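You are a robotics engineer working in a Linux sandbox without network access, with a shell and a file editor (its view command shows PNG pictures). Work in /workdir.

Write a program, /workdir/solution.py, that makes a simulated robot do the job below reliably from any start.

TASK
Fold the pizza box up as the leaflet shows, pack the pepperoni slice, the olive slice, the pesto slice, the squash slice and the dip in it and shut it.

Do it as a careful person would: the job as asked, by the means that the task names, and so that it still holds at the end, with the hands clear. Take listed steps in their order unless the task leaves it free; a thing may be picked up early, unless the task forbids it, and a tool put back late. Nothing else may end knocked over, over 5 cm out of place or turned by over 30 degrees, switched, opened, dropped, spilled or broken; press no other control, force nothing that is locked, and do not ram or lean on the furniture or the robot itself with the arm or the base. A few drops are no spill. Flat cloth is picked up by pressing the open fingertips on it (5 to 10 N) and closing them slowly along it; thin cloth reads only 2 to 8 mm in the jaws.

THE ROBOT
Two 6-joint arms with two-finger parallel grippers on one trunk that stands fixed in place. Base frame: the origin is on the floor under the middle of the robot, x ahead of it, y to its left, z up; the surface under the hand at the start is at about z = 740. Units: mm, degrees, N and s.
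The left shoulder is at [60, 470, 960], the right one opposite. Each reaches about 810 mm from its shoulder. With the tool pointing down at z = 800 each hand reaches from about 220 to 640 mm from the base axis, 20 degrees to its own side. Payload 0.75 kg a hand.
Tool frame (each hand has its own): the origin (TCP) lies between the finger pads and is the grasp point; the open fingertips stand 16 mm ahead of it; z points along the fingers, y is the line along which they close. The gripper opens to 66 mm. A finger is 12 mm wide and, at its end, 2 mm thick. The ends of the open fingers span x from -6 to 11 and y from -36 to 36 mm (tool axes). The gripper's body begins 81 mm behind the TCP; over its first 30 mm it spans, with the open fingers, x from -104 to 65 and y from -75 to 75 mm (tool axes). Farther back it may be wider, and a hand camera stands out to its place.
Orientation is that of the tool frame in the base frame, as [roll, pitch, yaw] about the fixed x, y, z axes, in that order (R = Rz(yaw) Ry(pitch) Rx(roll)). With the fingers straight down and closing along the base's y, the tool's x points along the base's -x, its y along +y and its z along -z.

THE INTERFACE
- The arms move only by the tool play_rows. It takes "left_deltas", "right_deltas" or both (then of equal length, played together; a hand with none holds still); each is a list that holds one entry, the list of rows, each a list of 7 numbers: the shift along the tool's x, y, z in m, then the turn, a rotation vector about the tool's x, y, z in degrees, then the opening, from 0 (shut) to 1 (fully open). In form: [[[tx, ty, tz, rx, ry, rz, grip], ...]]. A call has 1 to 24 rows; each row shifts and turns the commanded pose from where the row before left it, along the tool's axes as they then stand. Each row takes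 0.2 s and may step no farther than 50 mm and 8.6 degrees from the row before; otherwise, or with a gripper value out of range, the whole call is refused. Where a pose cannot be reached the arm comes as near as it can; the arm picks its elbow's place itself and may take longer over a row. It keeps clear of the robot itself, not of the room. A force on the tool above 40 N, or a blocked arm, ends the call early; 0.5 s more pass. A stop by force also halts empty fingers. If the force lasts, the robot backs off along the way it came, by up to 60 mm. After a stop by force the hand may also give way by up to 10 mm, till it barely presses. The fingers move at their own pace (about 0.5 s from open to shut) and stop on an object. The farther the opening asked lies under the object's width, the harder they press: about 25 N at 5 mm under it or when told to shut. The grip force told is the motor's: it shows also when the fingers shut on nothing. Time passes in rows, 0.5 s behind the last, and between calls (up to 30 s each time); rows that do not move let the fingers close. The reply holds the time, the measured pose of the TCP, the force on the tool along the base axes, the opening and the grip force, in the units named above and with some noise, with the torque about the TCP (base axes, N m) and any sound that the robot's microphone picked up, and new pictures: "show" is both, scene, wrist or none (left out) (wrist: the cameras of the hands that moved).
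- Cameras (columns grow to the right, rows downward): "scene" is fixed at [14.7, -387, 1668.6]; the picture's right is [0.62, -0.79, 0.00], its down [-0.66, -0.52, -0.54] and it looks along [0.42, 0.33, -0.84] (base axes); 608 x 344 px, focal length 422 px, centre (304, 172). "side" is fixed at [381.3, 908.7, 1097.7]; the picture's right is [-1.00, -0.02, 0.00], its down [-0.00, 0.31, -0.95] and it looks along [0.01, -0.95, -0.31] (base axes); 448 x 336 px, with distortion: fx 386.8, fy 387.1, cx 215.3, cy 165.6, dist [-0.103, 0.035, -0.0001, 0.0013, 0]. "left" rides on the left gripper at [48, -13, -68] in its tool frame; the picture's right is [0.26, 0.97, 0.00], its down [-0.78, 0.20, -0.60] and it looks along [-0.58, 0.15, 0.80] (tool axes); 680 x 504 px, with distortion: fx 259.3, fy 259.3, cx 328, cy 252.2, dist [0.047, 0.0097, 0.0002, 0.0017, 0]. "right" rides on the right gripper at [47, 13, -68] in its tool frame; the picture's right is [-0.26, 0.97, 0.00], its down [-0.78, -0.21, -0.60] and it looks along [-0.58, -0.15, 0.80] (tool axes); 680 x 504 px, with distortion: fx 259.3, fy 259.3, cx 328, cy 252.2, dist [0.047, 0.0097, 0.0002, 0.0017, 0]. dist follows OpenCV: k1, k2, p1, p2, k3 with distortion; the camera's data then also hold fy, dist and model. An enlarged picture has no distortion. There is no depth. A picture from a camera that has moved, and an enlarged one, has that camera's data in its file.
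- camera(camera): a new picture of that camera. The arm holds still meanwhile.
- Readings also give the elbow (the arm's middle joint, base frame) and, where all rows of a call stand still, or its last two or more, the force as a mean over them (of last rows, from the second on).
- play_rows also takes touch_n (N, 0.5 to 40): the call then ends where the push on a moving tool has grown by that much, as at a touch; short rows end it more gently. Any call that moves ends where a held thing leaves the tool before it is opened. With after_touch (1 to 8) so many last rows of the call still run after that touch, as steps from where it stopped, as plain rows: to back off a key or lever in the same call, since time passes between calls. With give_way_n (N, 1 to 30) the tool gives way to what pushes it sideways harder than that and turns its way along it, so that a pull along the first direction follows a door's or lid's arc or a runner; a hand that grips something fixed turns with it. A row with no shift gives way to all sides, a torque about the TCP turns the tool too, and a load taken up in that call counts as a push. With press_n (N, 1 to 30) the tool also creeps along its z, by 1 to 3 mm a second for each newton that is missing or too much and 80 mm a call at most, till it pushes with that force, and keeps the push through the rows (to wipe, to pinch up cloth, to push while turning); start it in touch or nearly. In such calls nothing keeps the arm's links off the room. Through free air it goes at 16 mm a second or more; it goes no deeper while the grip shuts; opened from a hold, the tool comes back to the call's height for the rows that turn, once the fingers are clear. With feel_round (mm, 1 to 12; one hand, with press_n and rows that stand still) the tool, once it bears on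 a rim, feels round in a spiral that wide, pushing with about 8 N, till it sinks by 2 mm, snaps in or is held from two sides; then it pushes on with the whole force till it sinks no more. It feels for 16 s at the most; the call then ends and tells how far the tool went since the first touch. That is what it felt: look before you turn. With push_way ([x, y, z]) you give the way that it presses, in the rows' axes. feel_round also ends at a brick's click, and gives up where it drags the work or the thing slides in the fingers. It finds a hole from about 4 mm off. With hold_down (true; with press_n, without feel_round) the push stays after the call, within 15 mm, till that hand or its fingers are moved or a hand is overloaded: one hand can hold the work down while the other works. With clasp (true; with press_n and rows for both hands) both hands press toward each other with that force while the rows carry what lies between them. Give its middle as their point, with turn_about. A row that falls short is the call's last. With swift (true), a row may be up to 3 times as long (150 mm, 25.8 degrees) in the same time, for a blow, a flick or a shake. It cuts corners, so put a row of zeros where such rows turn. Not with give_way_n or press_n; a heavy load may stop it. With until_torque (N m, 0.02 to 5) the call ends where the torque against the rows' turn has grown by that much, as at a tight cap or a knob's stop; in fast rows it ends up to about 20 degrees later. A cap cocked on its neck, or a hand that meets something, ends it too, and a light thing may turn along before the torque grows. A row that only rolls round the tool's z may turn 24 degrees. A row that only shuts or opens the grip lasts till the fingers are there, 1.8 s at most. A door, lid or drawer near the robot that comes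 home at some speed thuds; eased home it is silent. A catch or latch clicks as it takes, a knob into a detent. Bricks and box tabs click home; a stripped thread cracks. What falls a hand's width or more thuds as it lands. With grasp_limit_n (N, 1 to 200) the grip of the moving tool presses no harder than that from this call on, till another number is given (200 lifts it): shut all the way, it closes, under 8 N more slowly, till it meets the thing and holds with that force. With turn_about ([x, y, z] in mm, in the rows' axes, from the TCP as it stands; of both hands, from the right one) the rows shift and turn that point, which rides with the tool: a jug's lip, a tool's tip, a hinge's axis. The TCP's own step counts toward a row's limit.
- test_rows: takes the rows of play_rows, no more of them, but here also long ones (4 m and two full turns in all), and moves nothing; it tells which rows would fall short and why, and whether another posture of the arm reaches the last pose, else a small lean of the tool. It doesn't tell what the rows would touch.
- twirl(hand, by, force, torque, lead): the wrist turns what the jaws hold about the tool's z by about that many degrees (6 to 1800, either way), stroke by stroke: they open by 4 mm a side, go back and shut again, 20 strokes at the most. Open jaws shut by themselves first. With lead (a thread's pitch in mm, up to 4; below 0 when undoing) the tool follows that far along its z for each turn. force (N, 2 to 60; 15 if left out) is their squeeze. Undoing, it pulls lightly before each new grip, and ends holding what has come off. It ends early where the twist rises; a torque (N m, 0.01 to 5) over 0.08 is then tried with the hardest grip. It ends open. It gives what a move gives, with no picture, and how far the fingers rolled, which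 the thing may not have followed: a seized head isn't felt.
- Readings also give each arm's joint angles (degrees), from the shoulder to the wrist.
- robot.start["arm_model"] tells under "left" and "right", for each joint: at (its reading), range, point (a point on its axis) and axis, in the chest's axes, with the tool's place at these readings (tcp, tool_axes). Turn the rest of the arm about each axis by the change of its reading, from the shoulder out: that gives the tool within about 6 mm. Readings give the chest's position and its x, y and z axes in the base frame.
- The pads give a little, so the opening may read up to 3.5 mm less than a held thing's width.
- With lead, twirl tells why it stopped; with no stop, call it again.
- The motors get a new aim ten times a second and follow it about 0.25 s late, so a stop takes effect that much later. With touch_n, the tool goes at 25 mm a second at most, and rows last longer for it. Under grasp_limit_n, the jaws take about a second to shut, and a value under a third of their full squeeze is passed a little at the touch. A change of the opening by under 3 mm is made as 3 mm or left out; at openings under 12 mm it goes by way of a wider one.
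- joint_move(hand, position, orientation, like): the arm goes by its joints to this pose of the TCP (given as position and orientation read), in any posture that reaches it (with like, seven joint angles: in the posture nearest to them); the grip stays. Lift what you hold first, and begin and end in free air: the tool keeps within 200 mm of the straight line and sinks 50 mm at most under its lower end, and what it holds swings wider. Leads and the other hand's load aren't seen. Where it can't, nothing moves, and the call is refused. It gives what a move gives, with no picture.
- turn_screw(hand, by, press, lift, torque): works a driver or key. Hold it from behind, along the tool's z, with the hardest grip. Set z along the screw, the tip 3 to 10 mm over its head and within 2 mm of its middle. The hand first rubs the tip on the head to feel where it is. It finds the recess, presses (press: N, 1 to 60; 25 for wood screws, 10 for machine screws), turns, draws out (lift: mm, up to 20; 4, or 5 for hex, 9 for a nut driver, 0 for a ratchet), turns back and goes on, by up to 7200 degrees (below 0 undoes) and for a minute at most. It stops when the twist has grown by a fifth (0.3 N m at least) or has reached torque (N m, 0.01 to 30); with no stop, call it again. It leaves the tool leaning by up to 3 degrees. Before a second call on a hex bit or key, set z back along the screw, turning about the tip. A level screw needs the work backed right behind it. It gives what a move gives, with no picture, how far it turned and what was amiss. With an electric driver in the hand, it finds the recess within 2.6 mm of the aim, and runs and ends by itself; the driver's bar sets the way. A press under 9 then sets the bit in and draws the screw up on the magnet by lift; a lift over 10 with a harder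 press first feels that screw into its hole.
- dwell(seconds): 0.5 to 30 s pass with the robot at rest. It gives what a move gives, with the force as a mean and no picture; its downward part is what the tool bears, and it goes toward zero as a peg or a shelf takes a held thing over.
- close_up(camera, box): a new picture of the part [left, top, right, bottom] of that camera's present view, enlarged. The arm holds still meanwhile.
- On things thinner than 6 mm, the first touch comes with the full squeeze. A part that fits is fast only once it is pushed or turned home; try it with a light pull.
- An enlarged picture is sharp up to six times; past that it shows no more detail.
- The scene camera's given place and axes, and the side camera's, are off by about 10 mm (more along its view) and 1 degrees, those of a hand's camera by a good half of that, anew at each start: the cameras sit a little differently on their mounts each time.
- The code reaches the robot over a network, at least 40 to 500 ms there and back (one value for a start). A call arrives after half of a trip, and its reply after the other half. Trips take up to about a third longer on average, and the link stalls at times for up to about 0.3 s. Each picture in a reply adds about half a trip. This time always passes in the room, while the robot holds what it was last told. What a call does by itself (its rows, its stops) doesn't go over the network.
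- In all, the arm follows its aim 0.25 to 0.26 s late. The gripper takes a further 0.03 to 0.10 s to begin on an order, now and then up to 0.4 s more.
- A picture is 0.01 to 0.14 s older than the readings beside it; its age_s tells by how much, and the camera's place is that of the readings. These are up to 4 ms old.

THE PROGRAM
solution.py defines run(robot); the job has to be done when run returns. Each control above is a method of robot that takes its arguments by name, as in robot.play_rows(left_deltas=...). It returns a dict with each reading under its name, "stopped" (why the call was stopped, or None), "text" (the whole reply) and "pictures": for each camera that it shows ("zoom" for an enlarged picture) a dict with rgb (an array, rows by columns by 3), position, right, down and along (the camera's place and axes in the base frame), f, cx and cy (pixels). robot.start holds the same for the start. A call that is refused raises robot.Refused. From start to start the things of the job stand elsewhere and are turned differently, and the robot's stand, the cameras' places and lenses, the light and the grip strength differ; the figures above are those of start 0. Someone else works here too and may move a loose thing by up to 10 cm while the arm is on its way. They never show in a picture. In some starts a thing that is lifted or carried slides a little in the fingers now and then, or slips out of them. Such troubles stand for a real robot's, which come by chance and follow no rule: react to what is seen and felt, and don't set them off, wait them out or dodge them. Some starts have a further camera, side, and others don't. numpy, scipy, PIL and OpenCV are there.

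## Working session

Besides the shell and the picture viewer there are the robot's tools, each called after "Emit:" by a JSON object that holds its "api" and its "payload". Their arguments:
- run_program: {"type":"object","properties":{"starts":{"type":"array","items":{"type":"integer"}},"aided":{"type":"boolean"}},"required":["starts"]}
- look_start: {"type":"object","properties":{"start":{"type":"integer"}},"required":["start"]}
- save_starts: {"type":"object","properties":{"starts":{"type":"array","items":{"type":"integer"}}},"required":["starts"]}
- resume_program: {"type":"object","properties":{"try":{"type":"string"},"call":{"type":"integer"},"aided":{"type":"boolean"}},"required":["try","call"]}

Start 0 reads:
time_s: 0.0
left_position: [287.8, 1.2, 1060.8]
left_orientation: [179.2, -0.5, 179.7]
left_ft_force: [1.3, -0.4, 1.0]
left_ft_torque: [0.07, 0.01, 0.01]
left_gripper_width: 65.9
left_grip_force: 0.0
left_joint angles: [64.0, 45.3, 0.0, 18.7, 0.1, 117.0, 63.7]
left_elbow: [171.9, 241.1, 1129.0]
right_position: [410.7, -396.2, 986.0]
right_orientation: [-179.7, -0.7, -179.8]
right_ft_force: [0.4, 0.6, 0.9]
right_ft_torque: [-0.02, 0.0, 0.0]
right_gripper_width: 65.9
right_grip_force: 0.1
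right_joint angles: [11.9, 2.0, 0.0, 101.9, -0.1, 76.9, 11.8]
right_elbow: [128.2, -455.9, 1258.0]
chest position: [0.1, -0.1, 959.8]
chest axes: [[1.0, 0.0, 0.0], [0.0, 1.0, 0.0], [0.0, 0.0, 1.0]]
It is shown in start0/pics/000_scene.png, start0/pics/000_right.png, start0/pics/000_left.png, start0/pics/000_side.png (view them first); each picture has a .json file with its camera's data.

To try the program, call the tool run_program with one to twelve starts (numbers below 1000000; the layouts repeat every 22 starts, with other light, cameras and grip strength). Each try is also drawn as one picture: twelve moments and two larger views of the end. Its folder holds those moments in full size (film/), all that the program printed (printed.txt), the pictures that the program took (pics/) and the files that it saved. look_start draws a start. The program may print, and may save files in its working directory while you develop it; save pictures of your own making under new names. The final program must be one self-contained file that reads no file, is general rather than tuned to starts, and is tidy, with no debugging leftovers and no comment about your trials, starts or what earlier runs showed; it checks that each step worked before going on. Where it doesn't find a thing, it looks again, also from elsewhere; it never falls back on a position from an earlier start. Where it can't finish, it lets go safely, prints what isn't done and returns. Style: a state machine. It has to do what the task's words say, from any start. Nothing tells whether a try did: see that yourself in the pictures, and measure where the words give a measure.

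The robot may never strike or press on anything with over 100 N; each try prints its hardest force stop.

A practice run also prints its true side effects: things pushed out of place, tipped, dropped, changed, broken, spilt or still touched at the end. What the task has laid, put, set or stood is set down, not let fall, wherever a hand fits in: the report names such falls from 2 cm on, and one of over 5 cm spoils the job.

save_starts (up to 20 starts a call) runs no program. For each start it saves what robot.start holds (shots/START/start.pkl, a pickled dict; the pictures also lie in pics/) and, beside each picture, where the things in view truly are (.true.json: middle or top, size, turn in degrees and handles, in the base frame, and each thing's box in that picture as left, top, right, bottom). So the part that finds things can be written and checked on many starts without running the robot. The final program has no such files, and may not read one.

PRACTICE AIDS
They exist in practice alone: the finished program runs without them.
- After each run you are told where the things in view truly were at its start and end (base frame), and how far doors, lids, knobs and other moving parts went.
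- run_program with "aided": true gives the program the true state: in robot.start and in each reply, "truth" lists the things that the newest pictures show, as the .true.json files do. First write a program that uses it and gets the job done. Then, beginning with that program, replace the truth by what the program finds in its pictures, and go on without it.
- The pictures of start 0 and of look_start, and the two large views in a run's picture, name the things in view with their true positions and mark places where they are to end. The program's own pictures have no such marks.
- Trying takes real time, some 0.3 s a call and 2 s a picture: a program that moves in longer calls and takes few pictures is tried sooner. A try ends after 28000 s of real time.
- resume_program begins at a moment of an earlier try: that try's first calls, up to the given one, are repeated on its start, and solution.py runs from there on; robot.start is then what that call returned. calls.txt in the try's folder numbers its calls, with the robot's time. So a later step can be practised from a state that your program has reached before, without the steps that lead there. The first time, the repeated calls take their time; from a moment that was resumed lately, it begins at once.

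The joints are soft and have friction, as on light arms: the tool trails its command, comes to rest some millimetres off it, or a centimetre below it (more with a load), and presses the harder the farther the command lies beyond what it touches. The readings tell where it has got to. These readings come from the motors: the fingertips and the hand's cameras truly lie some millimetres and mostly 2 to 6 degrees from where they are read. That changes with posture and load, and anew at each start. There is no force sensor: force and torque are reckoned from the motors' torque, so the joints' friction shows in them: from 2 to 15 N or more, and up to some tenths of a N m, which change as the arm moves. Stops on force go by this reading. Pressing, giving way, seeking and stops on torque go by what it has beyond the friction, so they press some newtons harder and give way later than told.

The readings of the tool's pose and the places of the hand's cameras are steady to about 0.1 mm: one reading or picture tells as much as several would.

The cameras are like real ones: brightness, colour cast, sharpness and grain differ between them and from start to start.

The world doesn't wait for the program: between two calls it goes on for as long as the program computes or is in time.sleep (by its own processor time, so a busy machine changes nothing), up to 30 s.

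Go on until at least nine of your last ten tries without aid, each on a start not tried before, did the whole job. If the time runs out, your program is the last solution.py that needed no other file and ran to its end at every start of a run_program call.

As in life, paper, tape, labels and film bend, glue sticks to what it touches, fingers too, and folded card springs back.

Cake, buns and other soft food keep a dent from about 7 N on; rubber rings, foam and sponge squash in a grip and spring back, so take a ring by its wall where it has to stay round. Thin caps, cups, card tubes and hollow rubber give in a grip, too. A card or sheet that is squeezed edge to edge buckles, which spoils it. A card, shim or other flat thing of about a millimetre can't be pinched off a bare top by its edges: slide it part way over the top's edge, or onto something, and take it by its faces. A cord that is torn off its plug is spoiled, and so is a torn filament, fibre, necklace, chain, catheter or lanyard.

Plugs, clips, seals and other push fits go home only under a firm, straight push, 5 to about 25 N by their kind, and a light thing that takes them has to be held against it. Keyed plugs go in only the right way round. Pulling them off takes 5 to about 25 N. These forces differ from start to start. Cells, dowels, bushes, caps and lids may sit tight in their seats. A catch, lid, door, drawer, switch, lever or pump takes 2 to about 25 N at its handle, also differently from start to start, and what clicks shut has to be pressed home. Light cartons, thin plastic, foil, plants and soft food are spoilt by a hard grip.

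```bash
cd /workdir; ls -laR . | head -50; cat start0/pics/*.json; nproc; free -g; python3 -c "import cv2, scipy, numpy; print(cv2.__version__, scipy.__version__, numpy.__version__)"
```

```text
.:
total 16
drwxr-xr-x  4 agent agent 4096 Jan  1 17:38 .
drwxr-xr-x 22 root  root  4096 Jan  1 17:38 ..
drwxr-xr-x  2 agent agent 4096 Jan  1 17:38 pics
drwxr-xr-x  3 agent agent 4096 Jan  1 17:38 start0

./pics:
total 8
drwxr-xr-x 2 agent agent 4096 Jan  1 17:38 .
drwxr-xr-x 4 agent agent 4096 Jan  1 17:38 ..

./start0:
total 12
drwxr-xr-x 3 agent agent 4096 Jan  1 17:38 .
drwxr-xr-x 4 agent agent 4096 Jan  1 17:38 ..
drwxr-xr-x 2 agent agent 4096 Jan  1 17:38 pics

./start0/pics:
total 1528
drwxr-xr-x 2 agent agent   4096 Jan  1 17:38 .
drwxr-xr-x 3 agent agent   4096 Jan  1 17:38 ..
-rw-r--r-- 1 agent agent    270 Jan  1  1970 000_left.json
-rw-r--r-- 1 agent agent 457709 Jan  1  1970 000_left.png
-rw-r--r-- 1 agent agent    274 Jan  1  1970 000_right.json
-rw-r--r-- 1 agent agent 518240 Jan  1  1970 000_right.png
-rw-r--r-- 1 agent agent    196 Jan  1  1970 000_scene.json
-rw-r--r-- 1 agent agent 353837 Jan  1  1970 000_scene.png
-rw-r--r-- 1 agent agent    272 Jan  1  1970 000_side.json
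-rw-r--r-- 1 agent agent 203361 Jan  1  1970 000_side.png
{"position": [242.0, -12.0, 1129.0], "right": [-0.25, 0.9682, 0.0156], "down": [0.7822, 0.1925, 0.5925], "along": [0.5706, 0.1603, -0.8054], "f": 259.3, "cx": 328.0, "cy": 252.2, "fy": 259.3, "dist": [0.047, 0.0097, 0.0002, 0.0017, 0], "model": "radial", "age_s": 0.101}{"position": [364.6, -383.5, 1054.4], "right": [0.2537, 0.9673, -0.0087], "down": [0.7842, -0.2003, 0.5873], "along": [0.5664, -0.1557, -0.8093], "f": 259.3, "cx": 328.0, "cy": 252.2, "fy": 259.3, "dist": [0.047, 0.0097, 0.0002, 0.0017, 0], "model": "radial", "age_s": 0.08}{"position": [14.7, -387.0, 1668.6], "right": [0.6168, -0.7871, 0.0], "down": [-0.6637, -0.5201, -0.5375], "along": [0.4231, 0.3315, -0.8432], "f": 421.6, "cx": 304.0, "cy": 172.0, "age_s": 0.078}{"position": [381.3, 908.7, 1097.7], "right": [-0.9999, -0.0152, 0.0], "down": [-0.0047, 0.3118, -0.9501], "along": [0.0144, -0.95, -0.3118], "f": 386.8, "cx": 215.3, "cy": 165.6, "fy": 387.1, "dist": [-0.103, 0.035, -0.0001, 0.0013, 0], "model": "radial", "age_s": 0.075}2
               total        used        free      shared  buff/cache   available
Mem:               3           0           3           0           0           3
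Swap:              0           0           0
4.12.0 1.16.1 2.3.5
```

View /workdir/start0/pics/000_scene.png

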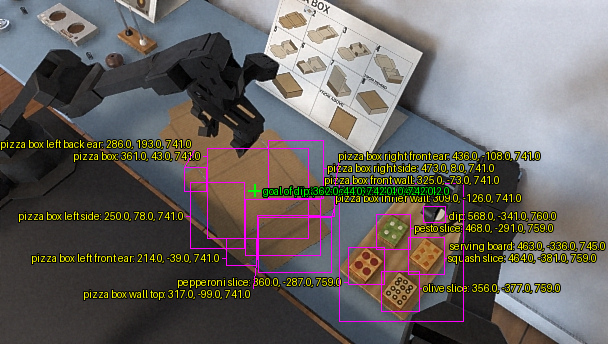

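View /workdir/start0/pics/000_right.png

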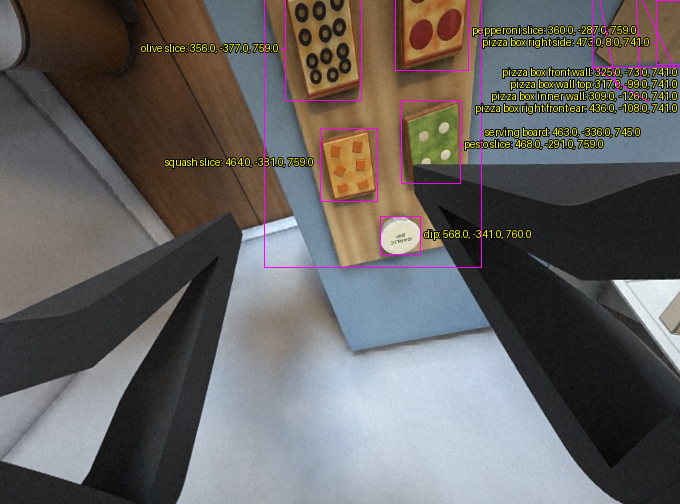

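View /workdir/start0/pics/000_left.png

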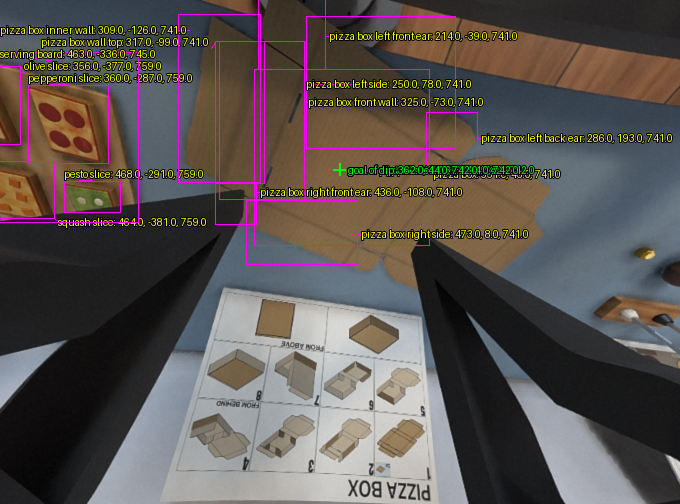

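View /workdir/start0/pics/000_side.png

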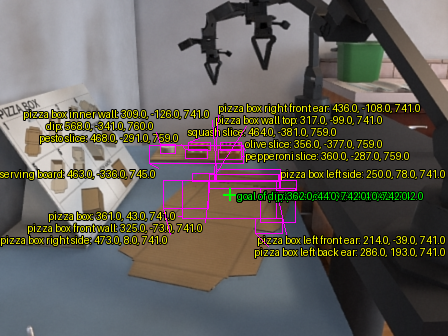

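Emit:
{"api": "save_starts", "payload": {"starts": [0,1,2,3,4,5,6,7,8,9,10]}}

```text
shots/0: start.pkl, pics/000_scene.true.json, pics/000_right.true.json, pics/000_left.true.json, pics/000_side.true.json
shots/1: start.pkl, pics/000_scene.true.json, pics/000_right.true.json, pics/000_left.true.json, pics/000_side.true.json
shots/2: start.pkl, pics/000_scene.true.json, pics/000_right.true.json, pics/000_left.true.json, pics/000_side.true.json
shots/3: start.pkl, pics/000_scene.true.json, pics/000_right.true.json, pics/000_left.true.json, pics/000_side.true.json
shots/4: start.pkl, pics/000_scene.true.json, pics/000_right.true.json, pics/000_left.true.json, pics/000_side.true.json
shots/5: start.pkl, pics/000_scene.true.json, pics/000_right.true.json, pics/000_left.true.json, pics/000_side.true.json
shots/6: start.pkl, pics/000_scene.true.json, pics/000_right.true.json, pics/000_left.true.json, pics/000_side.true.json
shots/7: start.pkl, pics/000_scene.true.json, pics/000_right.true.json, pics/000_left.true.json, pics/000_side.true.json
shots/8: start.pkl, pics/000_scene.true.json, pics/000_right.true.json, pics/000_left.true.json, pics/000_side.true.json
shots/9: start.pkl, pics/000_scene.true.json, pics/000_right.true.json, pics/000_left.true.json, pics/000_side.true.json
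shots/10: start.pkl, pics/000_scene.true.json, pics/000_right.true.json, pics/000_left.true.json, pics/000_side.true.json
```

```bash
cd /workdir; ls -R shots/0; python3 -c "
import json
for c in ['scene','left']:
    d=json.load(open(f'shots/0/pics/000_{c}.true.json'))
    print(type(d))
    if isinstance(d,dict):
        for k,v in d.items(): 
            if isinstance(v,list):
                print(k)
                for x in v: print('  ',x)
            else: print(k,v)
    else:
        for x in d: print(x)
import pickle
s=pickle.load(open('shots/0/start.pkl','rb'))
for k,v in s.items():
    if k!='pictures': print(k,':',v)
for k,v in s['pictures'].items(): print(k,{a:(b if a!='rgb' else b.shape) for a,b in v.items()})
"
```

```text
shots/0:
pics
start.pkl

shots/0/pics:
000_left.json
000_left.png
000_left.true.json
000_right.json
000_right.png
000_right.true.json
000_scene.json
000_scene.png
000_scene.true.json
000_side.json
000_side.png
000_side.true.json
<class 'dict'>
time_s 0.0
things
   {'name': 'pizza box', 'centre': [361.0, 43.0, 741.0], 'size': [182.0, 191.0, 2.0], 'yaw': -17.0, 'tilt': 0, 'foot_top_z': [740.0, 742.0], 'box': [207, 148, 308, 238]}
   {'name': 'pepperoni slice', 'centre': [360.0, -287.0, 759.0], 'size': [52.0, 70.0, 18.0], 'yaw': -95.0, 'tilt': 0, 'foot_top_z': [750.0, 768.0], 'box': [348, 247, 384, 284]}
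   {'name': 'pizza box inside', 'top': [362.0, 44.0, 742.0], 'size': [156.0, 156.0], 'yaw': -17.0}
   {'name': 'olive slice', 'centre': [356.0, -377.0, 759.0], 'size': [52.0, 70.0, 18.0], 'yaw': -94.0, 'tilt': 0, 'foot_top_z': [750.0, 768.0], 'box': [381, 271, 419, 311]}
   {'name': 'pesto slice', 'centre': [468.0, -291.0, 759.0], 'size': [52.0, 70.0, 18.0], 'yaw': -90.0, 'tilt': 0, 'foot_top_z': [750.0, 768.0], 'box': [376, 214, 410, 249]}
   {'name': 'squash slice', 'centre': [464.0, -381.0, 759.0], 'size': [52.0, 70.0, 18.0], 'yaw': -94.0, 'tilt': 0, 'foot_top_z': [750.0, 768.0], 'box': [408, 237, 444, 274]}
   {'name': 'dip', 'centre': [568.0, -341.0, 760.0], 'size': [51.0, 51.0, 21.0], 'yaw': -93.0, 'tilt': 0, 'foot_top_z': [750.0, 771.0], 'box': [423, 206, 445, 222]}
   {'name': 'serving board', 'centre': [463.0, -336.0, 745.0], 'size': [176.0, 300.0, 10.0], 'yaw': -93.0, 'tilt': 0, 'foot_top_z': [740.0, 750.0], 'box': [339, 183, 463, 321]}
   {'name': 'pizza box left side', 'centre': [250.0, 78.0, 741.0], 'moves': 'turns', 'axis': [0.3, 0.95, 0.0], 'pivot': [274.0, 70.0, 741.0], 'now': 0.0, 'shut_open': [90.0, 0.0], 'box': [190, 182, 244, 248]}
   {'name': 'pizza box front wall', 'centre': [325.0, -73.0, 741.0], 'moves': 'turns', 'axis': [-0.95, 0.3, 0.0], 'pivot': [333.0, -48.0, 741.0], 'now': -0.0, 'shut_open': [90.0, 0.0], 'box': [245, 199, 320, 255]}
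   {'name': 'pizza box left front ear', 'centre': [214.0, -39.0, 741.0], 'handles': [[217.0, -63.0, 741.0]], 'moves': 'turns', 'axis': [-0.95, 0.3, 0.0], 'pivot': [222.0, -11.0, 741.0], 'now': -0.0, 'shut_open': [90.0, 0.0], 'box': [226, 238, 256, 265]}
   {'name': 'pizza box wall top', 'centre': [317.0, -99.0, 741.0], 'moves': 'turns', 'axis': [-0.95, 0.3, 0.0], 'pivot': [318.0, -96.0, 741.0], 'now': -0.0, 'shut_open': [90.0, 0.0], 'box': [257, 215, 320, 255]}
   {'name': 'pizza box inner wall', 'centre': [309.0, -126.0, 741.0], 'handles': [[303.0, -142.0, 741.0]], 'moves': 'turns', 'axis': [-0.95, 0.3, 0.0], 'pivot': [316.0, -102.0, 741.0], 'now': 0.0, 'shut_open': [90.0, 0.0], 'box': [258, 217, 331, 272]}
   {'name': 'pizza box right side', 'centre': [473.0, 8.0, 741.0], 'moves': 'turns', 'axis': [-0.3, -0.95, 0.0], 'pivot': [448.0, 16.0, 741.0], 'now': 0.0, 'shut_open': [90.0, 0.0], 'box': [268, 140, 323, 198]}
   {'name': 'pizza box left back ear', 'centre': [286.0, 193.0, 741.0], 'handles': [[302.0, 210.0, 741.0]], 'moves': 'turns', 'axis': [0.95, -0.3, 0.0], 'pivot': [277.0, 166.0, 741.0], 'now': 0.0, 'shut_open': [90.0, 0.0], 'box': [184, 167, 206, 191]}
   {'name': 'pizza box right front ear', 'centre': [436.0, -108.0, 741.0], 'handles': [[425.0, -128.0, 741.0]], 'moves': 'turns', 'axis': [-0.95, 0.3, 0.0], 'pivot': [445.0, -80.0, 741.0], 'now': -0.0, 'shut_open': [90.0, 0.0], 'box': [308, 189, 334, 216]}
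<class 'dict'>
time_s 0.0
things
   {'name': 'pizza box', 'centre': [361.0, 43.0, 741.0], 'size': [182.0, 191.0, 2.0], 'yaw': -17.0, 'tilt': 0, 'foot_top_z': [740.0, 742.0], 'box': [254, 69, 429, 245]}
   {'name': 'pepperoni slice', 'centre': [360.0, -287.0, 759.0], 'size': [52.0, 70.0, 18.0], 'yaw': -95.0, 'tilt': 0, 'foot_top_z': [750.0, 768.0], 'box': [28, 85, 108, 163]}
   {'name': 'pizza box inside', 'top': [362.0, 44.0, 742.0], 'size': [156.0, 156.0], 'yaw': -17.0}
   {'name': 'olive slice', 'centre': [356.0, -377.0, 759.0], 'size': [52.0, 70.0, 18.0], 'yaw': -94.0, 'tilt': 0, 'foot_top_z': [750.0, 768.0], 'box': [-36, 66, 20, 144]}
   {'name': 'pesto slice', 'centre': [468.0, -291.0, 759.0], 'size': [52.0, 70.0, 18.0], 'yaw': -90.0, 'tilt': 0, 'foot_top_z': [750.0, 768.0], 'box': [64, 181, 120, 212]}
   {'name': 'squash slice', 'centre': [464.0, -381.0, 759.0], 'size': [52.0, 70.0, 18.0], 'yaw': -94.0, 'tilt': 0, 'foot_top_z': [750.0, 768.0], 'box': [-28, 161, 54, 218]}
   {'name': 'dip', 'centre': [568.0, -341.0, 760.0], 'size': [51.0, 51.0, 21.0], 'yaw': -93.0, 'tilt': 0, 'foot_top_z': [750.0, 771.0]}
   {'name': 'serving board', 'centre': [463.0, -336.0, 745.0], 'size': [176.0, 300.0, 10.0], 'yaw': -93.0, 'tilt': 0, 'foot_top_z': [740.0, 750.0], 'box': [-37, 52, 138, 222]}
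   {'name': 'pizza box left side', 'centre': [250.0, 78.0, 741.0], 'moves': 'turns', 'axis': [0.3, 0.95, 0.0], 'pivot': [274.0, 70.0, 741.0], 'now': 0.0, 'shut_open': [90.0, 0.0], 'box': [306, 16, 455, 148]}
   {'name': 'pizza box front wall', 'centre': [325.0, -73.0, 741.0], 'moves': 'turns', 'axis': [-0.95, 0.3, 0.0], 'pivot': [333.0, -48.0, 741.0], 'now': -0.0, 'shut_open': [90.0, 0.0], 'box': [219, 41, 304, 199]}
   {'name': 'pizza box left front ear', 'centre': [214.0, -39.0, 741.0], 'handles': [[217.0, -63.0, 741.0]], 'moves': 'turns', 'axis': [-0.95, 0.3, 0.0], 'pivot': [222.0, -11.0, 741.0], 'now': -0.0, 'shut_open': [90.0, 0.0], 'box': [258, -2, 325, 69]}
   {'name': 'pizza box wall top', 'centre': [317.0, -99.0, 741.0], 'moves': 'turns', 'axis': [-0.95, 0.3, 0.0], 'pivot': [318.0, -96.0, 741.0], 'now': -0.0, 'shut_open': [90.0, 0.0], 'box': [215, 41, 264, 183]}
   {'name': 'pizza box inner wall', 'centre': [309.0, -126.0, 741.0], 'handles': [[303.0, -142.0, 741.0]], 'moves': 'turns', 'axis': [-0.95, 0.3, 0.0], 'pivot': [316.0, -102.0, 741.0], 'now': 0.0, 'shut_open': [90.0, 0.0], 'box': [178, 14, 260, 182]}
   {'name': 'pizza box right side', 'centre': [473.0, 8.0, 741.0], 'moves': 'turns', 'axis': [-0.3, -0.95, 0.0], 'pivot': [448.0, 16.0, 741.0], 'now': 0.0, 'shut_open': [90.0, 0.0], 'box': [246, 200, 357, 264]}
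   {'name': 'pizza box left back ear', 'centre': [286.0, 193.0, 741.0], 'handles': [[302.0, 210.0, 741.0]], 'moves': 'turns', 'axis': [0.95, -0.3, 0.0], 'pivot': [277.0, 166.0, 741.0], 'now': 0.0, 'shut_open': [90.0, 0.0], 'box': [426, 112, 477, 165]}
   {'name': 'pizza box right front ear', 'centre': [436.0, -108.0, 741.0], 'handles': [[425.0, -128.0, 741.0]], 'moves': 'turns', 'axis': [-0.95, 0.3, 0.0], 'pivot': [445.0, -80.0, 741.0], 'now': -0.0, 'shut_open': [90.0, 0.0], 'box': [215, 183, 256, 224]}
stopped : None
text : time_s: 0.0
left_position: [287.8, 1.2, 1060.8]
left_orientation: [179.2, -0.5, 179.7]
left_ft_force: [1.3, -0.4, 1.0]
left_ft_torque: [0.07, 0.01, 0.01]
left_gripper_width: 65.9
left_grip_force: 0.0
left_joint angles: [64.0, 45.3, 0.0, 18.7, 0.1, 117.0, 63.7]
left_elbow: [171.9, 241.1, 1129.0]
right_position: [410.7, -396.2, 986.0]
right_orientation: [-179.7, -0.7, -179.8]
right_ft_force: [0.4, 0.6, 0.9]
right_ft_torque: [-0.02, 0.0, 0.0]
right_gripper_width: 65.9
right_grip_force: 0.1
right_joint angles: [11.9, 2.0, 0.0, 101.9, -0.1, 76.9, 11.8]
right_elbow: [128.2, -455.9, 1258.0]
chest position: [0.1, -0.1, 959.8]
chest axes: [[1.0, 0.0, 0.0], [0.0, 1.0, 0.0], [0.0, 0.0, 1.0]]
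time_s : 0.0
left_position : [287.8, 1.2, 1060.8]
left_orientation : [179.2, -0.5, 179.7]
left_ft_force : [1.3, -0.4, 1.0]
left_ft_torque : [0.07, 0.01, 0.01]
left_gripper_width : 65.9
left_grip_force : 0.0
left_joint angles : [64.0, 45.3, 0.0, 18.7, 0.1, 117.0, 63.7]
left_elbow : [171.9, 241.1, 1129.0]
right_position : [410.7, -396.2, 986.0]
right_orientation : [-179.7, -0.7, -179.8]
right_ft_force : [0.4, 0.6, 0.9]
right_ft_torque : [-0.02, 0.0, 0.0]
right_gripper_width : 65.9
right_grip_force : 0.1
right_joint angles : [11.9, 2.0, 0.0, 101.9, -0.1, 76.9, 11.8]
right_elbow : [128.2, -455.9, 1258.0]
chest position : [0.1, -0.1, 959.8]
chest axes : [[1.0, 0.0, 0.0], [0.0, 1.0, 0.0], [0.0, 0.0, 1.0]]
arm_model : {'left': {'at': [64.02, 45.26, 0.0, 18.69, 0.13, 117.03, 63.71], 'range': [[-175.0, 175.0], [-104.0, 70.0], [0.0, 0.0], [2.0, 178.0], [-175.0, 175.0], [-105.0, 126.0], [-175.0, 175.0]], 'point': [[60.0, 470.0, -48.0], [60.0, 470.0, 0.0], [60.0, 470.0, 0.0], [171.7, 240.8, 168.9], [250.4, 79.3, 256.7], [289.8, -1.5, 300.6], [288.8, 0.0, 195.9]], 'axis': [[0.0, 0.0, -1.0], [0.8989, 0.4381, 0.0], [0.0, 0.0, 0.0], [0.8989, 0.4381, 0.0], [-0.3936, 0.8076, -0.4392], [0.8994, 0.4372, -0.002], [0.0093, -0.0145, 0.9999]], 'slides': [False, False, False, False, False, False, False], 'tcp': [288.0, 1.4, 100.9], 'tool_axes': [[-0.9999, 0.0055, 0.0086], [0.0057, 0.9999, 0.0144], [-0.0085, 0.0145, -0.9999]]}, 'right': {'at': [11.95, 2.0, 0.0, 101.92, -0.09, 76.9, 11.76], 'range': [[-175.0, 175.0], [-104.0, 70.0], [0.0, 0.0], [2.0, 178.0], [-175.0, 175.0], [-105.0, 126.0], [-175.0, 175.0]], 'point': [[60.0, -470.0, -48.1], [60.0, -470.0, 0.0], [60.0, -470.0, 0.0], [128.5, -455.5, 297.7], [318.4, -415.3, 249.6], [413.3, -395.2, 225.6], [411.9, -395.7, 120.9]], 'axis': [[0.0, 0.0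, 1.0], [-0.207, 0.9783, 0.0], [0.0, 0.0, 0.0], [-0.207, 0.9783, 0.0], [0.9496, 0.2009, -0.2405], [-0.2074, 0.9783, -0.0015], [-0.0136, -0.0045, -0.9999]], 'slides': [False, False, False, False, False, False, False], 'tcp': [410.7, -396.1, 25.9], 'tool_axes': [[-0.9999, -0.0027, 0.0129], [-0.0028, 1.0, -0.0044], [-0.0129, -0.0045, -0.9999]]}}
scene {'position': array([  14.7, -387. , 1668.6]), 'right': array([ 0.6168, -0.7871,  0.    ]), 'down': array([-0.6637, -0.5201, -0.5375]), 'along': array([ 0.4231,  0.3315, -0.8432]), 'f': 421.6, 'cx': 304.0, 'cy': 172.0, 'age_s': 0.078, 'rgb': (344, 608, 3)}
right {'position': array([ 364.6, -383.5, 1054.4]), 'right': array([ 0.2537,  0.9673, -0.0087]), 'down': array([ 0.7842, -0.2003,  0.5873]), 'along': array([ 0.5664, -0.1557, -0.8093]), 'f': 259.3, 'cx': 328.0, 'cy': 252.2, 'fy': 259.3, 'dist': array([0.047 , 0.0097, 0.0002, 0.0017, 0.    ]), 'model': 'radial', 'age_s': 0.08, 'rgb': (504, 680, 3)}
left {'position': array([ 242.,  -12., 1129.]), 'right': array([-0.25  ,  0.9682,  0.0156]), 'down': array([0.7822, 0.1925, 0.5925]), 'along': array([ 0.5706,  0.1603, -0.8054]), 'f': 259.3, 'cx': 328.0, 'cy': 252.2, 'fy': 259.3, 'dist': array([0.047 , 0.0097, 0.0002, 0.0017, 0.    ]), 'model': 'radial', 'age_s': 0.101, 'rgb': (504, 680, 3)}
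side {'position': array([ 381.3,  908.7, 1097.7]), 'right': array([-0.9999, -0.0152,  0.    ]), 'down': array([-0.0047,  0.3118, -0.9501]), 'along': array([ 0.0144, -0.95  , -0.3118]), 'f': 386.8, 'cx': 215.3, 'cy': 165.6, 'fy': 387.1, 'dist': array([-1.03e-01,  3.50e-02, -1.00e-04,  1.30e-03,  0.00e+00]), 'model': 'radial', 'age_s': 0.075, 'rgb': (336, 448, 3)}
```

Emit:
{"api": "save_starts", "payload": {"starts": [11,12,13,14,15,16,17,18,19,20,21]}}

```text
shots/11: start.pkl, pics/000_scene.true.json, pics/000_right.true.json, pics/000_left.true.json, pics/000_side.true.json
shots/12: start.pkl, pics/000_scene.true.json, pics/000_right.true.json, pics/000_left.true.json, pics/000_side.true.json
shots/13: start.pkl, pics/000_scene.true.json, pics/000_right.true.json, pics/000_left.true.json, pics/000_side.true.json
shots/14: start.pkl, pics/000_scene.true.json, pics/000_right.true.json, pics/000_left.true.json, pics/000_side.true.json
shots/15: start.pkl, pics/000_scene.true.json, pics/000_right.true.json, pics/000_left.true.json, pics/000_side.true.json
shots/16: start.pkl, pics/000_scene.true.json, pics/000_right.true.json, pics/000_left.true.json, pics/000_side.true.json
shots/17: start.pkl, pics/000_scene.true.json, pics/000_right.true.json, pics/000_left.true.json, pics/000_side.true.json
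shots/18: start.pkl, pics/000_scene.true.json, pics/000_right.true.json, pics/000_left.true.json, pics/000_side.true.json
shots/19: start.pkl, pics/000_scene.true.json, pics/000_right.true.json, pics/000_left.true.json, pics/000_side.true.json
shots/20: start.pkl, pics/000_scene.true.json, pics/000_right.true.json, pics/000_left.true.json, pics/000_side.true.json
shots/21: start.pkl, pics/000_scene.true.json, pics/000_right.true.json, pics/000_left.true.json, pics/000_side.true.json
```

```bash
cd /workdir; cat > summ.py <<'E'
import json,pickle,glob,numpy as np
from PIL import Image
ims=[]
for i in range(22):
    s=pickle.load(open(f'shots/{i}/start.pkl','rb'))
    T={}
    for f in glob.glob(f'shots/{i}/pics/*.true.json'):
        for t in json.load(open(f))['things']: T[t['name']]=t
    print(i,list(s['pictures']),'L',s['left_position'],'R',s['right_position'], s['chest position'])
    for n in ['pizza box','serving board','dip','pepperoni slice','olive slice','pesto slice','squash slice']:
        t=T.get(n)
        if t: print('    ',n,t['centre'],t['size'],t['yaw'])
    print('    other',[n for n in T if n not in ['pizza box','serving board','dip','pepperoni slice','olive slice','pesto slice','squash slice']])
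    ims.append(s['pictures']['scene']['rgb'])
for k in range(0,22,6):
    g=ims[k:k+6]
    while len(g)<6: g.append(g[0]*0)
    Image.fromarray(np.vstack([np.hstack(g[j:j+2]) for j in (0,2,4)])).save(f'/tmp/sc{k}.png')
E
python3 summ.py | cut -c1-250 | grep -v other
```

```text
0 ['scene', 'right', 'left', 'side'] L [287.8, 1.2, 1060.8] R [410.7, -396.2, 986.0] [0.1, -0.1, 959.8]
     pizza box [361.0, 43.0, 741.0] [182.0, 191.0, 2.0] -17.0
     serving board [463.0, -336.0, 745.0] [176.0, 300.0, 10.0] -93.0
     dip [568.0, -341.0, 760.0] [51.0, 51.0, 21.0] -93.0
     pepperoni slice [360.0, -287.0, 759.0] [52.0, 70.0, 18.0] -95.0
     olive slice [356.0, -377.0, 759.0] [52.0, 70.0, 18.0] -94.0
     pesto slice [468.0, -291.0, 759.0] [52.0, 70.0, 18.0] -90.0
     squash slice [464.0, -381.0, 759.0] [52.0, 70.0, 18.0] -94.0
1 ['scene', 'right', 'left', 'side'] L [282.3, -53.5, 942.4] R [324.3, -412.3, 1025.2] [0.1, 0.0, 960.0]
     pizza box [390.0, -12.0, 741.0] [182.0, 191.0, 2.0] -21.0
     dip [488.0, -337.0, 760.0] [51.0, 51.0, 21.0] -94.0
     pepperoni slice [282.0, -276.0, 759.0] [52.0, 70.0, 18.0] -97.0
     olive slice [275.0, -365.0, 759.0] [52.0, 70.0, 18.0] -95.0
     pesto slice [389.0, -284.0, 759.0] [52.0, 70.0, 18.0] -92.0
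     squash slice [382.0, -374.0, 759.0] [52.0, 70.0, 18.0] -96.0
2 ['scene', 'right', 'left', 'side'] L [351.8, 15.3, 1027.5] R [347.7, -445.6, 1068.4] [0.1, 0.0, 960.1]
     pizza box [412.0, 39.0, 741.0] [182.0, 191.0, 2.0] -30.0
     dip [554.0, -326.0, 760.0] [51.0, 51.0, 21.0] -100.0
     pepperoni slice [354.0, -247.0, 759.0] [52.0, 70.0, 18.0] -102.0
     olive slice [339.0, -336.0, 759.0] [52.0, 70.0, 18.0] -101.0
     pesto slice [461.0, -265.0, 759.0] [52.0, 70.0, 18.0] -97.0
     squash slice [446.0, -354.0, 759.0] [52.0, 70.0, 18.0] -101.0
3 ['scene', 'right', 'left', 'side'] L [352.0, 20.6, 997.9] R [350.5, -421.4, 970.5] [0.0, 0.1, 960.0]
     pizza box [412.0, 37.0, 741.0] [182.0, 191.0, 2.0] 38.0
     serving board [446.0, -324.0, 745.0] [176.0, 300.0, 10.0] -84.0
     dip [551.0, -313.0, 760.0] [51.0, 51.0, 21.0] -84.0
     pepperoni slice [337.0, -290.0, 759.0] [52.0, 70.0, 18.0] -86.0
     olive slice [347.0, -379.0, 759.0] [52.0, 70.0, 18.0] -85.0
     pesto slice [445.0, -279.0, 759.0] [52.0, 70.0, 18.0] -81.0
     squash slice [454.0, -368.0, 759.0] [52.0, 70.0, 18.0] -85.0
4 ['scene', 'right', 'left', 'side'] L [288.1, 6.7, 1041.1] R [372.4, -436.7, 1031.1] [-0.1, 0.1, 960.1]
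     pizza box [380.0, 55.0, 741.0] [182.0, 191.0, 2.0] 21.0
     serving board [470.0, -330.0, 745.0] [176.0, 300.0, 10.0] -97.0
     dip [574.0, -343.0, 760.0] [51.0, 51.0, 21.0] -97.0
     pepperoni slice [371.0, -273.0, 759.0] [52.0, 70.0, 18.0] -99.0
     olive slice [360.0, -362.0, 759.0] [52.0, 70.0, 18.0] -98.0
     pesto slice [478.0, -286.0, 759.0] [52.0, 70.0, 18.0] -94.0
     squash slice [467.0, -375.0, 759.0] [52.0, 70.0, 18.0] -98.0
5 ['scene', 'right', 'left', 'side'] L [351.6, -2.1, 996.2] R [305.7, -321.3, 997.7] [-0.1, -0.1, 960.0]
     pizza box [408.0, 18.0, 741.0] [182.0, 191.0, 2.0] -8.0
     serving board [451.0, -312.0, 745.0] [176.0, 300.0, 10.0] -98.0
     dip [555.0, -326.0, 760.0] [51.0, 51.0, 21.0] -98.0
     pepperoni slice [353.0, -253.0, 759.0] [52.0, 70.0, 18.0] -100.0
     olive slice [340.0, -342.0, 759.0] [52.0, 70.0, 18.0] -99.0
     pesto slice [460.0, -268.0, 759.0] [52.0, 70.0, 18.0] -95.0
     squash slice [447.0, -357.0, 759.0] [52.0, 70.0, 18.0] -99.0
6 ['scene', 'right', 'left', 'side'] L [287.7, -14.1, 1037.8] R [263.6, -405.4, 1004.7] [-0.0, 0.1, 960.0]
     pizza box [366.0, 38.0, 741.0] [182.0, 191.0, 2.0] 2.0
     serving board [419.0, -351.0, 745.0] [176.0, 300.0, 10.0] -87.0
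     dip [524.0, -345.0, 760.0] [51.0, 51.0, 21.0] -87.0
     pepperoni slice [312.0, -312.0, 759.0] [52.0, 70.0, 18.0] -89.0
     olive slice [317.0, -402.0, 759.0] [52.0, 70.0, 18.0] -88.0
     pesto slice [419.0, -306.0, 759.0] [52.0, 70.0, 18.0] -84.0
     squash slice [425.0, -396.0, 759.0] [52.0, 70.0, 18.0] -88.0
7 ['scene', 'right', 'left', 'side'] L [284.8, -35.7, 942.7] R [343.5, -343.7, 998.1] [-0.1, 0.1, 959.9]
     pizza box [400.0, -3.0, 741.0] [182.0, 191.0, 2.0] 33.0
     serving board [405.0, -321.0, 745.0] [176.0, 300.0, 10.0] -94.0
     dip [509.0, -328.0, 760.0] [51.0, 51.0, 21.0] -94.0
     pepperoni slice [303.0, -269.0, 759.0] [52.0, 70.0, 18.0] -96.0
     olive slice [297.0, -359.0, 759.0] [52.0, 70.0, 18.0] -95.0
     pesto slice [411.0, -276.0, 759.0] [52.0, 70.0, 18.0] -91.0
     squash slice [404.0, -366.0, 759.0] [52.0, 70.0, 18.0] -95.0
8 ['scene', 'right', 'left', 'side'] L [284.6, -38.4, 942.4] R [341.1, -408.6, 1041.2] [-0.0, 0.2, 960.1]
     pizza box [355.0, 49.0, 741.0] [182.0, 191.0, 2.0] 3.0
     dip [539.0, -323.0, 760.0] [51.0, 51.0, 21.0] -87.0
     pepperoni slice [326.0, -290.0, 759.0] [52.0, 70.0, 18.0] -89.0
     olive slice [332.0, -380.0, 759.0] [52.0, 70.0, 18.0] -88.0
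     pesto slice [434.0, -284.0, 759.0] [52.0, 70.0, 18.0] -84.0
     squash slice [440.0, -374.0, 759.0] [52.0, 70.0, 18.0] -88.0
9 ['scene', 'right', 'left', 'side'] L [351.5, -7.9, 977.2] R [325.4, -395.2, 994.2] [-0.1, 0.0, 959.9]
     pizza box [372.0, -7.0, 741.0] [182.0, 191.0, 2.0] 20.0
     serving board [385.0, -319.0, 745.0] [176.0, 300.0, 10.0] -85.0
     dip [489.0, -311.0, 760.0] [51.0, 51.0, 21.0] -85.0
     pepperoni slice [276.0, -283.0, 759.0] [52.0, 70.0, 18.0] -88.0
     olive slice [284.0, -373.0, 759.0] [52.0, 70.0, 18.0] -86.0
     pesto slice [384.0, -274.0, 759.0] [52.0, 70.0, 18.0] -83.0
     squash slice [391.0, -364.0, 759.0] [52.0, 70.0, 18.0] -87.0
10 ['scene', 'right', 'left', 'side'] L [286.8, -16.7, 943.1] R [382.0, -385.2, 1052.1] [-0.1, 0.1, 959.8]
     pizza box [381.0, 26.0, 741.0] [182.0, 191.0, 2.0] 26.0
     dip [486.0, -304.0, 760.0] [51.0, 51.0, 21.0] -88.0
     pepperoni slice [275.0, -267.0, 759.0] [52.0, 70.0, 18.0] -90.0
     olive slice [278.0, -357.0, 759.0] [52.0, 70.0, 18.0] -89.0
     pesto slice [382.0, -263.0, 759.0] [52.0, 70.0, 18.0] -85.0
     squash slice [386.0, -353.0, 759.0] [52.0, 70.0, 18.0] -89.0
11 ['scene', 'right', 'left', 'side'] L [285.3, -31.1, 943.0] R [304.6, -360.2, 1030.3] [0.2, -0.0, 960.0]
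     pizza box [389.0, 58.0, 741.0] [182.0, 191.0, 2.0] -22.0
     serving board [403.0, -306.0, 745.0] [176.0, 300.0, 10.0] -91.0
     dip [508.0, -308.0, 760.0] [51.0, 51.0, 21.0] -91.0
     pepperoni slice [299.0, -259.0, 759.0] [52.0, 70.0, 18.0] -93.0
     olive slice [297.0, -349.0, 759.0] [52.0, 70.0, 18.0] -92.0
     pesto slice [407.0, -261.0, 759.0] [52.0, 70.0, 18.0] -88.0
     squash slice [405.0, -351.0, 759.0] [52.0, 70.0, 18.0] -93.0
12 ['scene', 'right', 'left', 'side'] L [286.8, -24.5, 987.6] R [355.9, -408.6, 1034.9] [0.0, -0.0, 960.1]
     pizza box [348.0, 50.0, 741.0] [182.0, 191.0, 2.0] 12.0
     serving board [391.0, -354.0, 745.0] [176.0, 300.0, 10.0] -95.0
     dip [495.0, -362.0, 760.0] [51.0, 51.0, 21.0] -95.0
     pepperoni slice [290.0, -301.0, 759.0] [52.0, 70.0, 18.0] -97.0
     olive slice [283.0, -390.0, 759.0] [52.0, 70.0, 18.0] -96.0
     pesto slice [397.0, -309.0, 759.0] [52.0, 70.0, 18.0] -92.0
     squash slice [390.0, -399.0, 759.0] [52.0, 70.0, 18.0] -96.0
13 ['scene', 'right', 'left', 'side'] L [288.5, 5.5, 1069.6] R [307.5, -329.2, 1034.6] [-0.1, 0.0, 959.9]
     pizza box [410.0, 12.0, 741.0] [182.0, 191.0, 2.0] 11.0
     serving board [429.0, -324.0, 745.0] [176.0, 300.0, 10.0] -100.0
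     dip [533.0, -343.0, 760.0] [51.0, 51.0, 21.0] -100.0
     pepperoni slice [334.0, -261.0, 759.0] [52.0, 70.0, 18.0] -103.0
     olive slice [318.0, -350.0, 759.0] [52.0, 70.0, 18.0] -101.0
     pesto slice [441.0, -281.0, 759.0] [52.0, 70.0, 18.0] -98.0
     squash slice [424.0, -369.0, 759.0] [52.0, 70.0, 18.0] -102.0
14 ['scene', 'right', 'left', 'side'] L [287.4, -15.4, 1034.5] R [309.7, -359.4, 976.5] [-0.1, -0.1, 960.0]
     pizza box [472.0, 38.0, 741.0] [182.0, 191.0, 2.0] 8.0
     serving board [442.0, -312.0, 745.0] [176.0, 300.0, 10.0] -98.0
     dip [546.0, -327.0, 760.0] [51.0, 51.0, 21.0] -98.0
     pepperoni slice [344.0, -254.0, 759.0] [52.0, 70.0, 18.0] -100.0
     olive slice [332.0, -343.0, 759.0] [52.0, 70.0, 18.0] -99.0
     pesto slice [451.0, -268.0, 759.0] [52.0, 70.0, 18.0] -95.0
     squash slice [439.0, -357.0, 759.0] [52.0, 70.0, 18.0] -99.0
15 ['scene', 'right', 'left', 'side'] L [351.0, 30.7, 988.9] R [382.0, -441.3, 1015.8] [-0.0, -0.0, 960.1]
     pizza box [402.0, 45.0, 741.0] [182.0, 191.0, 2.0] -10.0
     serving board [484.0, -323.0, 745.0] [176.0, 300.0, 10.0] -104.0
     dip [586.0, -348.0, 760.0] [51.0, 51.0, 21.0] -104.0
     pepperoni slice [393.0, -254.0, 759.0] [52.0, 70.0, 18.0] -106.0
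     olive slice [371.0, -342.0, 759.0] [52.0, 70.0, 18.0] -105.0
     pesto slice [498.0, -280.0, 759.0] [52.0, 70.0, 18.0] -101.0
     squash slice [476.0, -368.0, 759.0] [52.0, 70.0, 18.0] -105.0
16 ['scene', 'right', 'left', 'side'] L [351.3, 11.1, 967.0] R [302.8, -357.4, 1048.0] [0.1, 0.0, 960.0]
     pizza box [438.0, 30.0, 741.0] [182.0, 191.0, 2.0] -8.0
     dip [512.0, -322.0, 760.0] [51.0, 51.0, 21.0] -95.0
     pepperoni slice [307.0, -258.0, 759.0] [52.0, 70.0, 18.0] -98.0
     olive slice [298.0, -347.0, 759.0] [52.0, 70.0, 18.0] -96.0
     pesto slice [414.0, -268.0, 759.0] [52.0, 70.0, 18.0] -93.0
     squash slice [406.0, -358.0, 759.0] [52.0, 70.0, 18.0] -97.0
17 ['scene', 'right', 'left', 'side'] L [287.9, 3.1, 1034.9] R [344.6, -427.9, 1019.3] [0.1, -0.0, 960.0]
     pizza box [467.0, 40.0, 741.0] [182.0, 191.0, 2.0] 5.0
     serving board [428.0, -310.0, 745.0] [176.0, 300.0, 10.0] -99.0
     dip [531.0, -327.0, 760.0] [51.0, 51.0, 21.0] -99.0
     pepperoni slice [331.0, -249.0, 759.0] [52.0, 70.0, 18.0] -101.0
     olive slice [317.0, -338.0, 759.0] [52.0, 70.0, 18.0] -100.0
     pesto slice [438.0, -266.0, 759.0] [52.0, 70.0, 18.0] -96.0
     squash slice [424.0, -355.0, 759.0] [52.0, 70.0, 18.0] -100.0
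18 ['scene', 'right', 'left', 'side'] L [282.7, -49.8, 942.7] R [284.8, -417.9, 1071.6] [0.0, 0.1, 960.0]
     pizza box [392.0, 27.0, 741.0] [182.0, 191.0, 2.0] 15.0
     dip [535.0, -307.0, 760.0] [51.0, 51.0, 21.0] -91.0
     pepperoni slice [326.0, -257.0, 759.0] [52.0, 70.0, 18.0] -94.0
     olive slice [324.0, -347.0, 759.0] [52.0, 70.0, 18.0] -92.0
     pesto slice [434.0, -260.0, 759.0] [52.0, 70.0, 18.0] -89.0
     squash slice [432.0, -350.0, 759.0] [52.0, 70.0, 18.0] -93.0
19 ['scene', 'right', 'left', 'side'] L [288.1, -4.7, 1053.6] R [365.0, -388.9, 984.8] [-0.0, 0.1, 960.0]
     pizza box [358.0, -4.0, 741.0] [182.0, 191.0, 2.0] -23.0
     serving board [388.0, -308.0, 745.0] [176.0, 300.0, 10.0] -85.0
     dip [493.0, -299.0, 760.0] [51.0, 51.0, 21.0] -85.0
     pepperoni slice [280.0, -272.0, 759.0] [52.0, 70.0, 18.0] -87.0
     olive slice [288.0, -362.0, 759.0] [52.0, 70.0, 18.0] -86.0
     pesto slice [388.0, -263.0, 759.0] [52.0, 70.0, 18.0] -82.0
     squash slice [395.0, -353.0, 759.0] [52.0, 70.0, 18.0] -86.0
20 ['scene', 'right', 'left', 'side'] L [283.9, -41.7, 942.8] R [348.3, -336.6, 1066.8] [-0.0, 0.0, 960.0]
     pizza box [430.0, 21.0, 741.0] [182.0, 191.0, 2.0] 14.0
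     serving board [397.0, -330.0, 745.0] [176.0, 300.0, 10.0] -93.0
     dip [501.0, -334.0, 760.0] [51.0, 51.0, 21.0] -93.0
     pepperoni slice [294.0, -280.0, 759.0] [52.0, 70.0, 18.0] -95.0
     olive slice [290.0, -370.0, 759.0] [52.0, 70.0, 18.0] -94.0
     pesto slice [402.0, -285.0, 759.0] [52.0, 70.0, 18.0] -90.0
     squash slice [397.0, -375.0, 759.0] [52.0, 70.0, 18.0] -94.0
21 ['scene', 'right', 'left', 'side'] L [352.0, 1.6, 978.6] R [368.0, -443.6, 1026.9] [0.1, 0.1, 959.9]
     pizza box [456.0, 9.0, 741.0] [182.0, 191.0, 2.0] 5.0
     serving board [388.0, -303.0, 745.0] [176.0, 300.0, 10.0] -89.0
     dip [493.0, -302.0, 760.0] [51.0, 51.0, 21.0] -89.0
     pepperoni slice [283.0, -259.0, 759.0] [52.0, 70.0, 18.0] -92.0
     olive slice [284.0, -349.0, 759.0] [52.0, 70.0, 18.0] -90.0
     pesto slice [391.0, -258.0, 759.0] [52.0, 70.0, 18.0] -87.0
     squash slice [392.0, -348.0, 759.0] [52.0, 70.0, 18.0] -91.0
```

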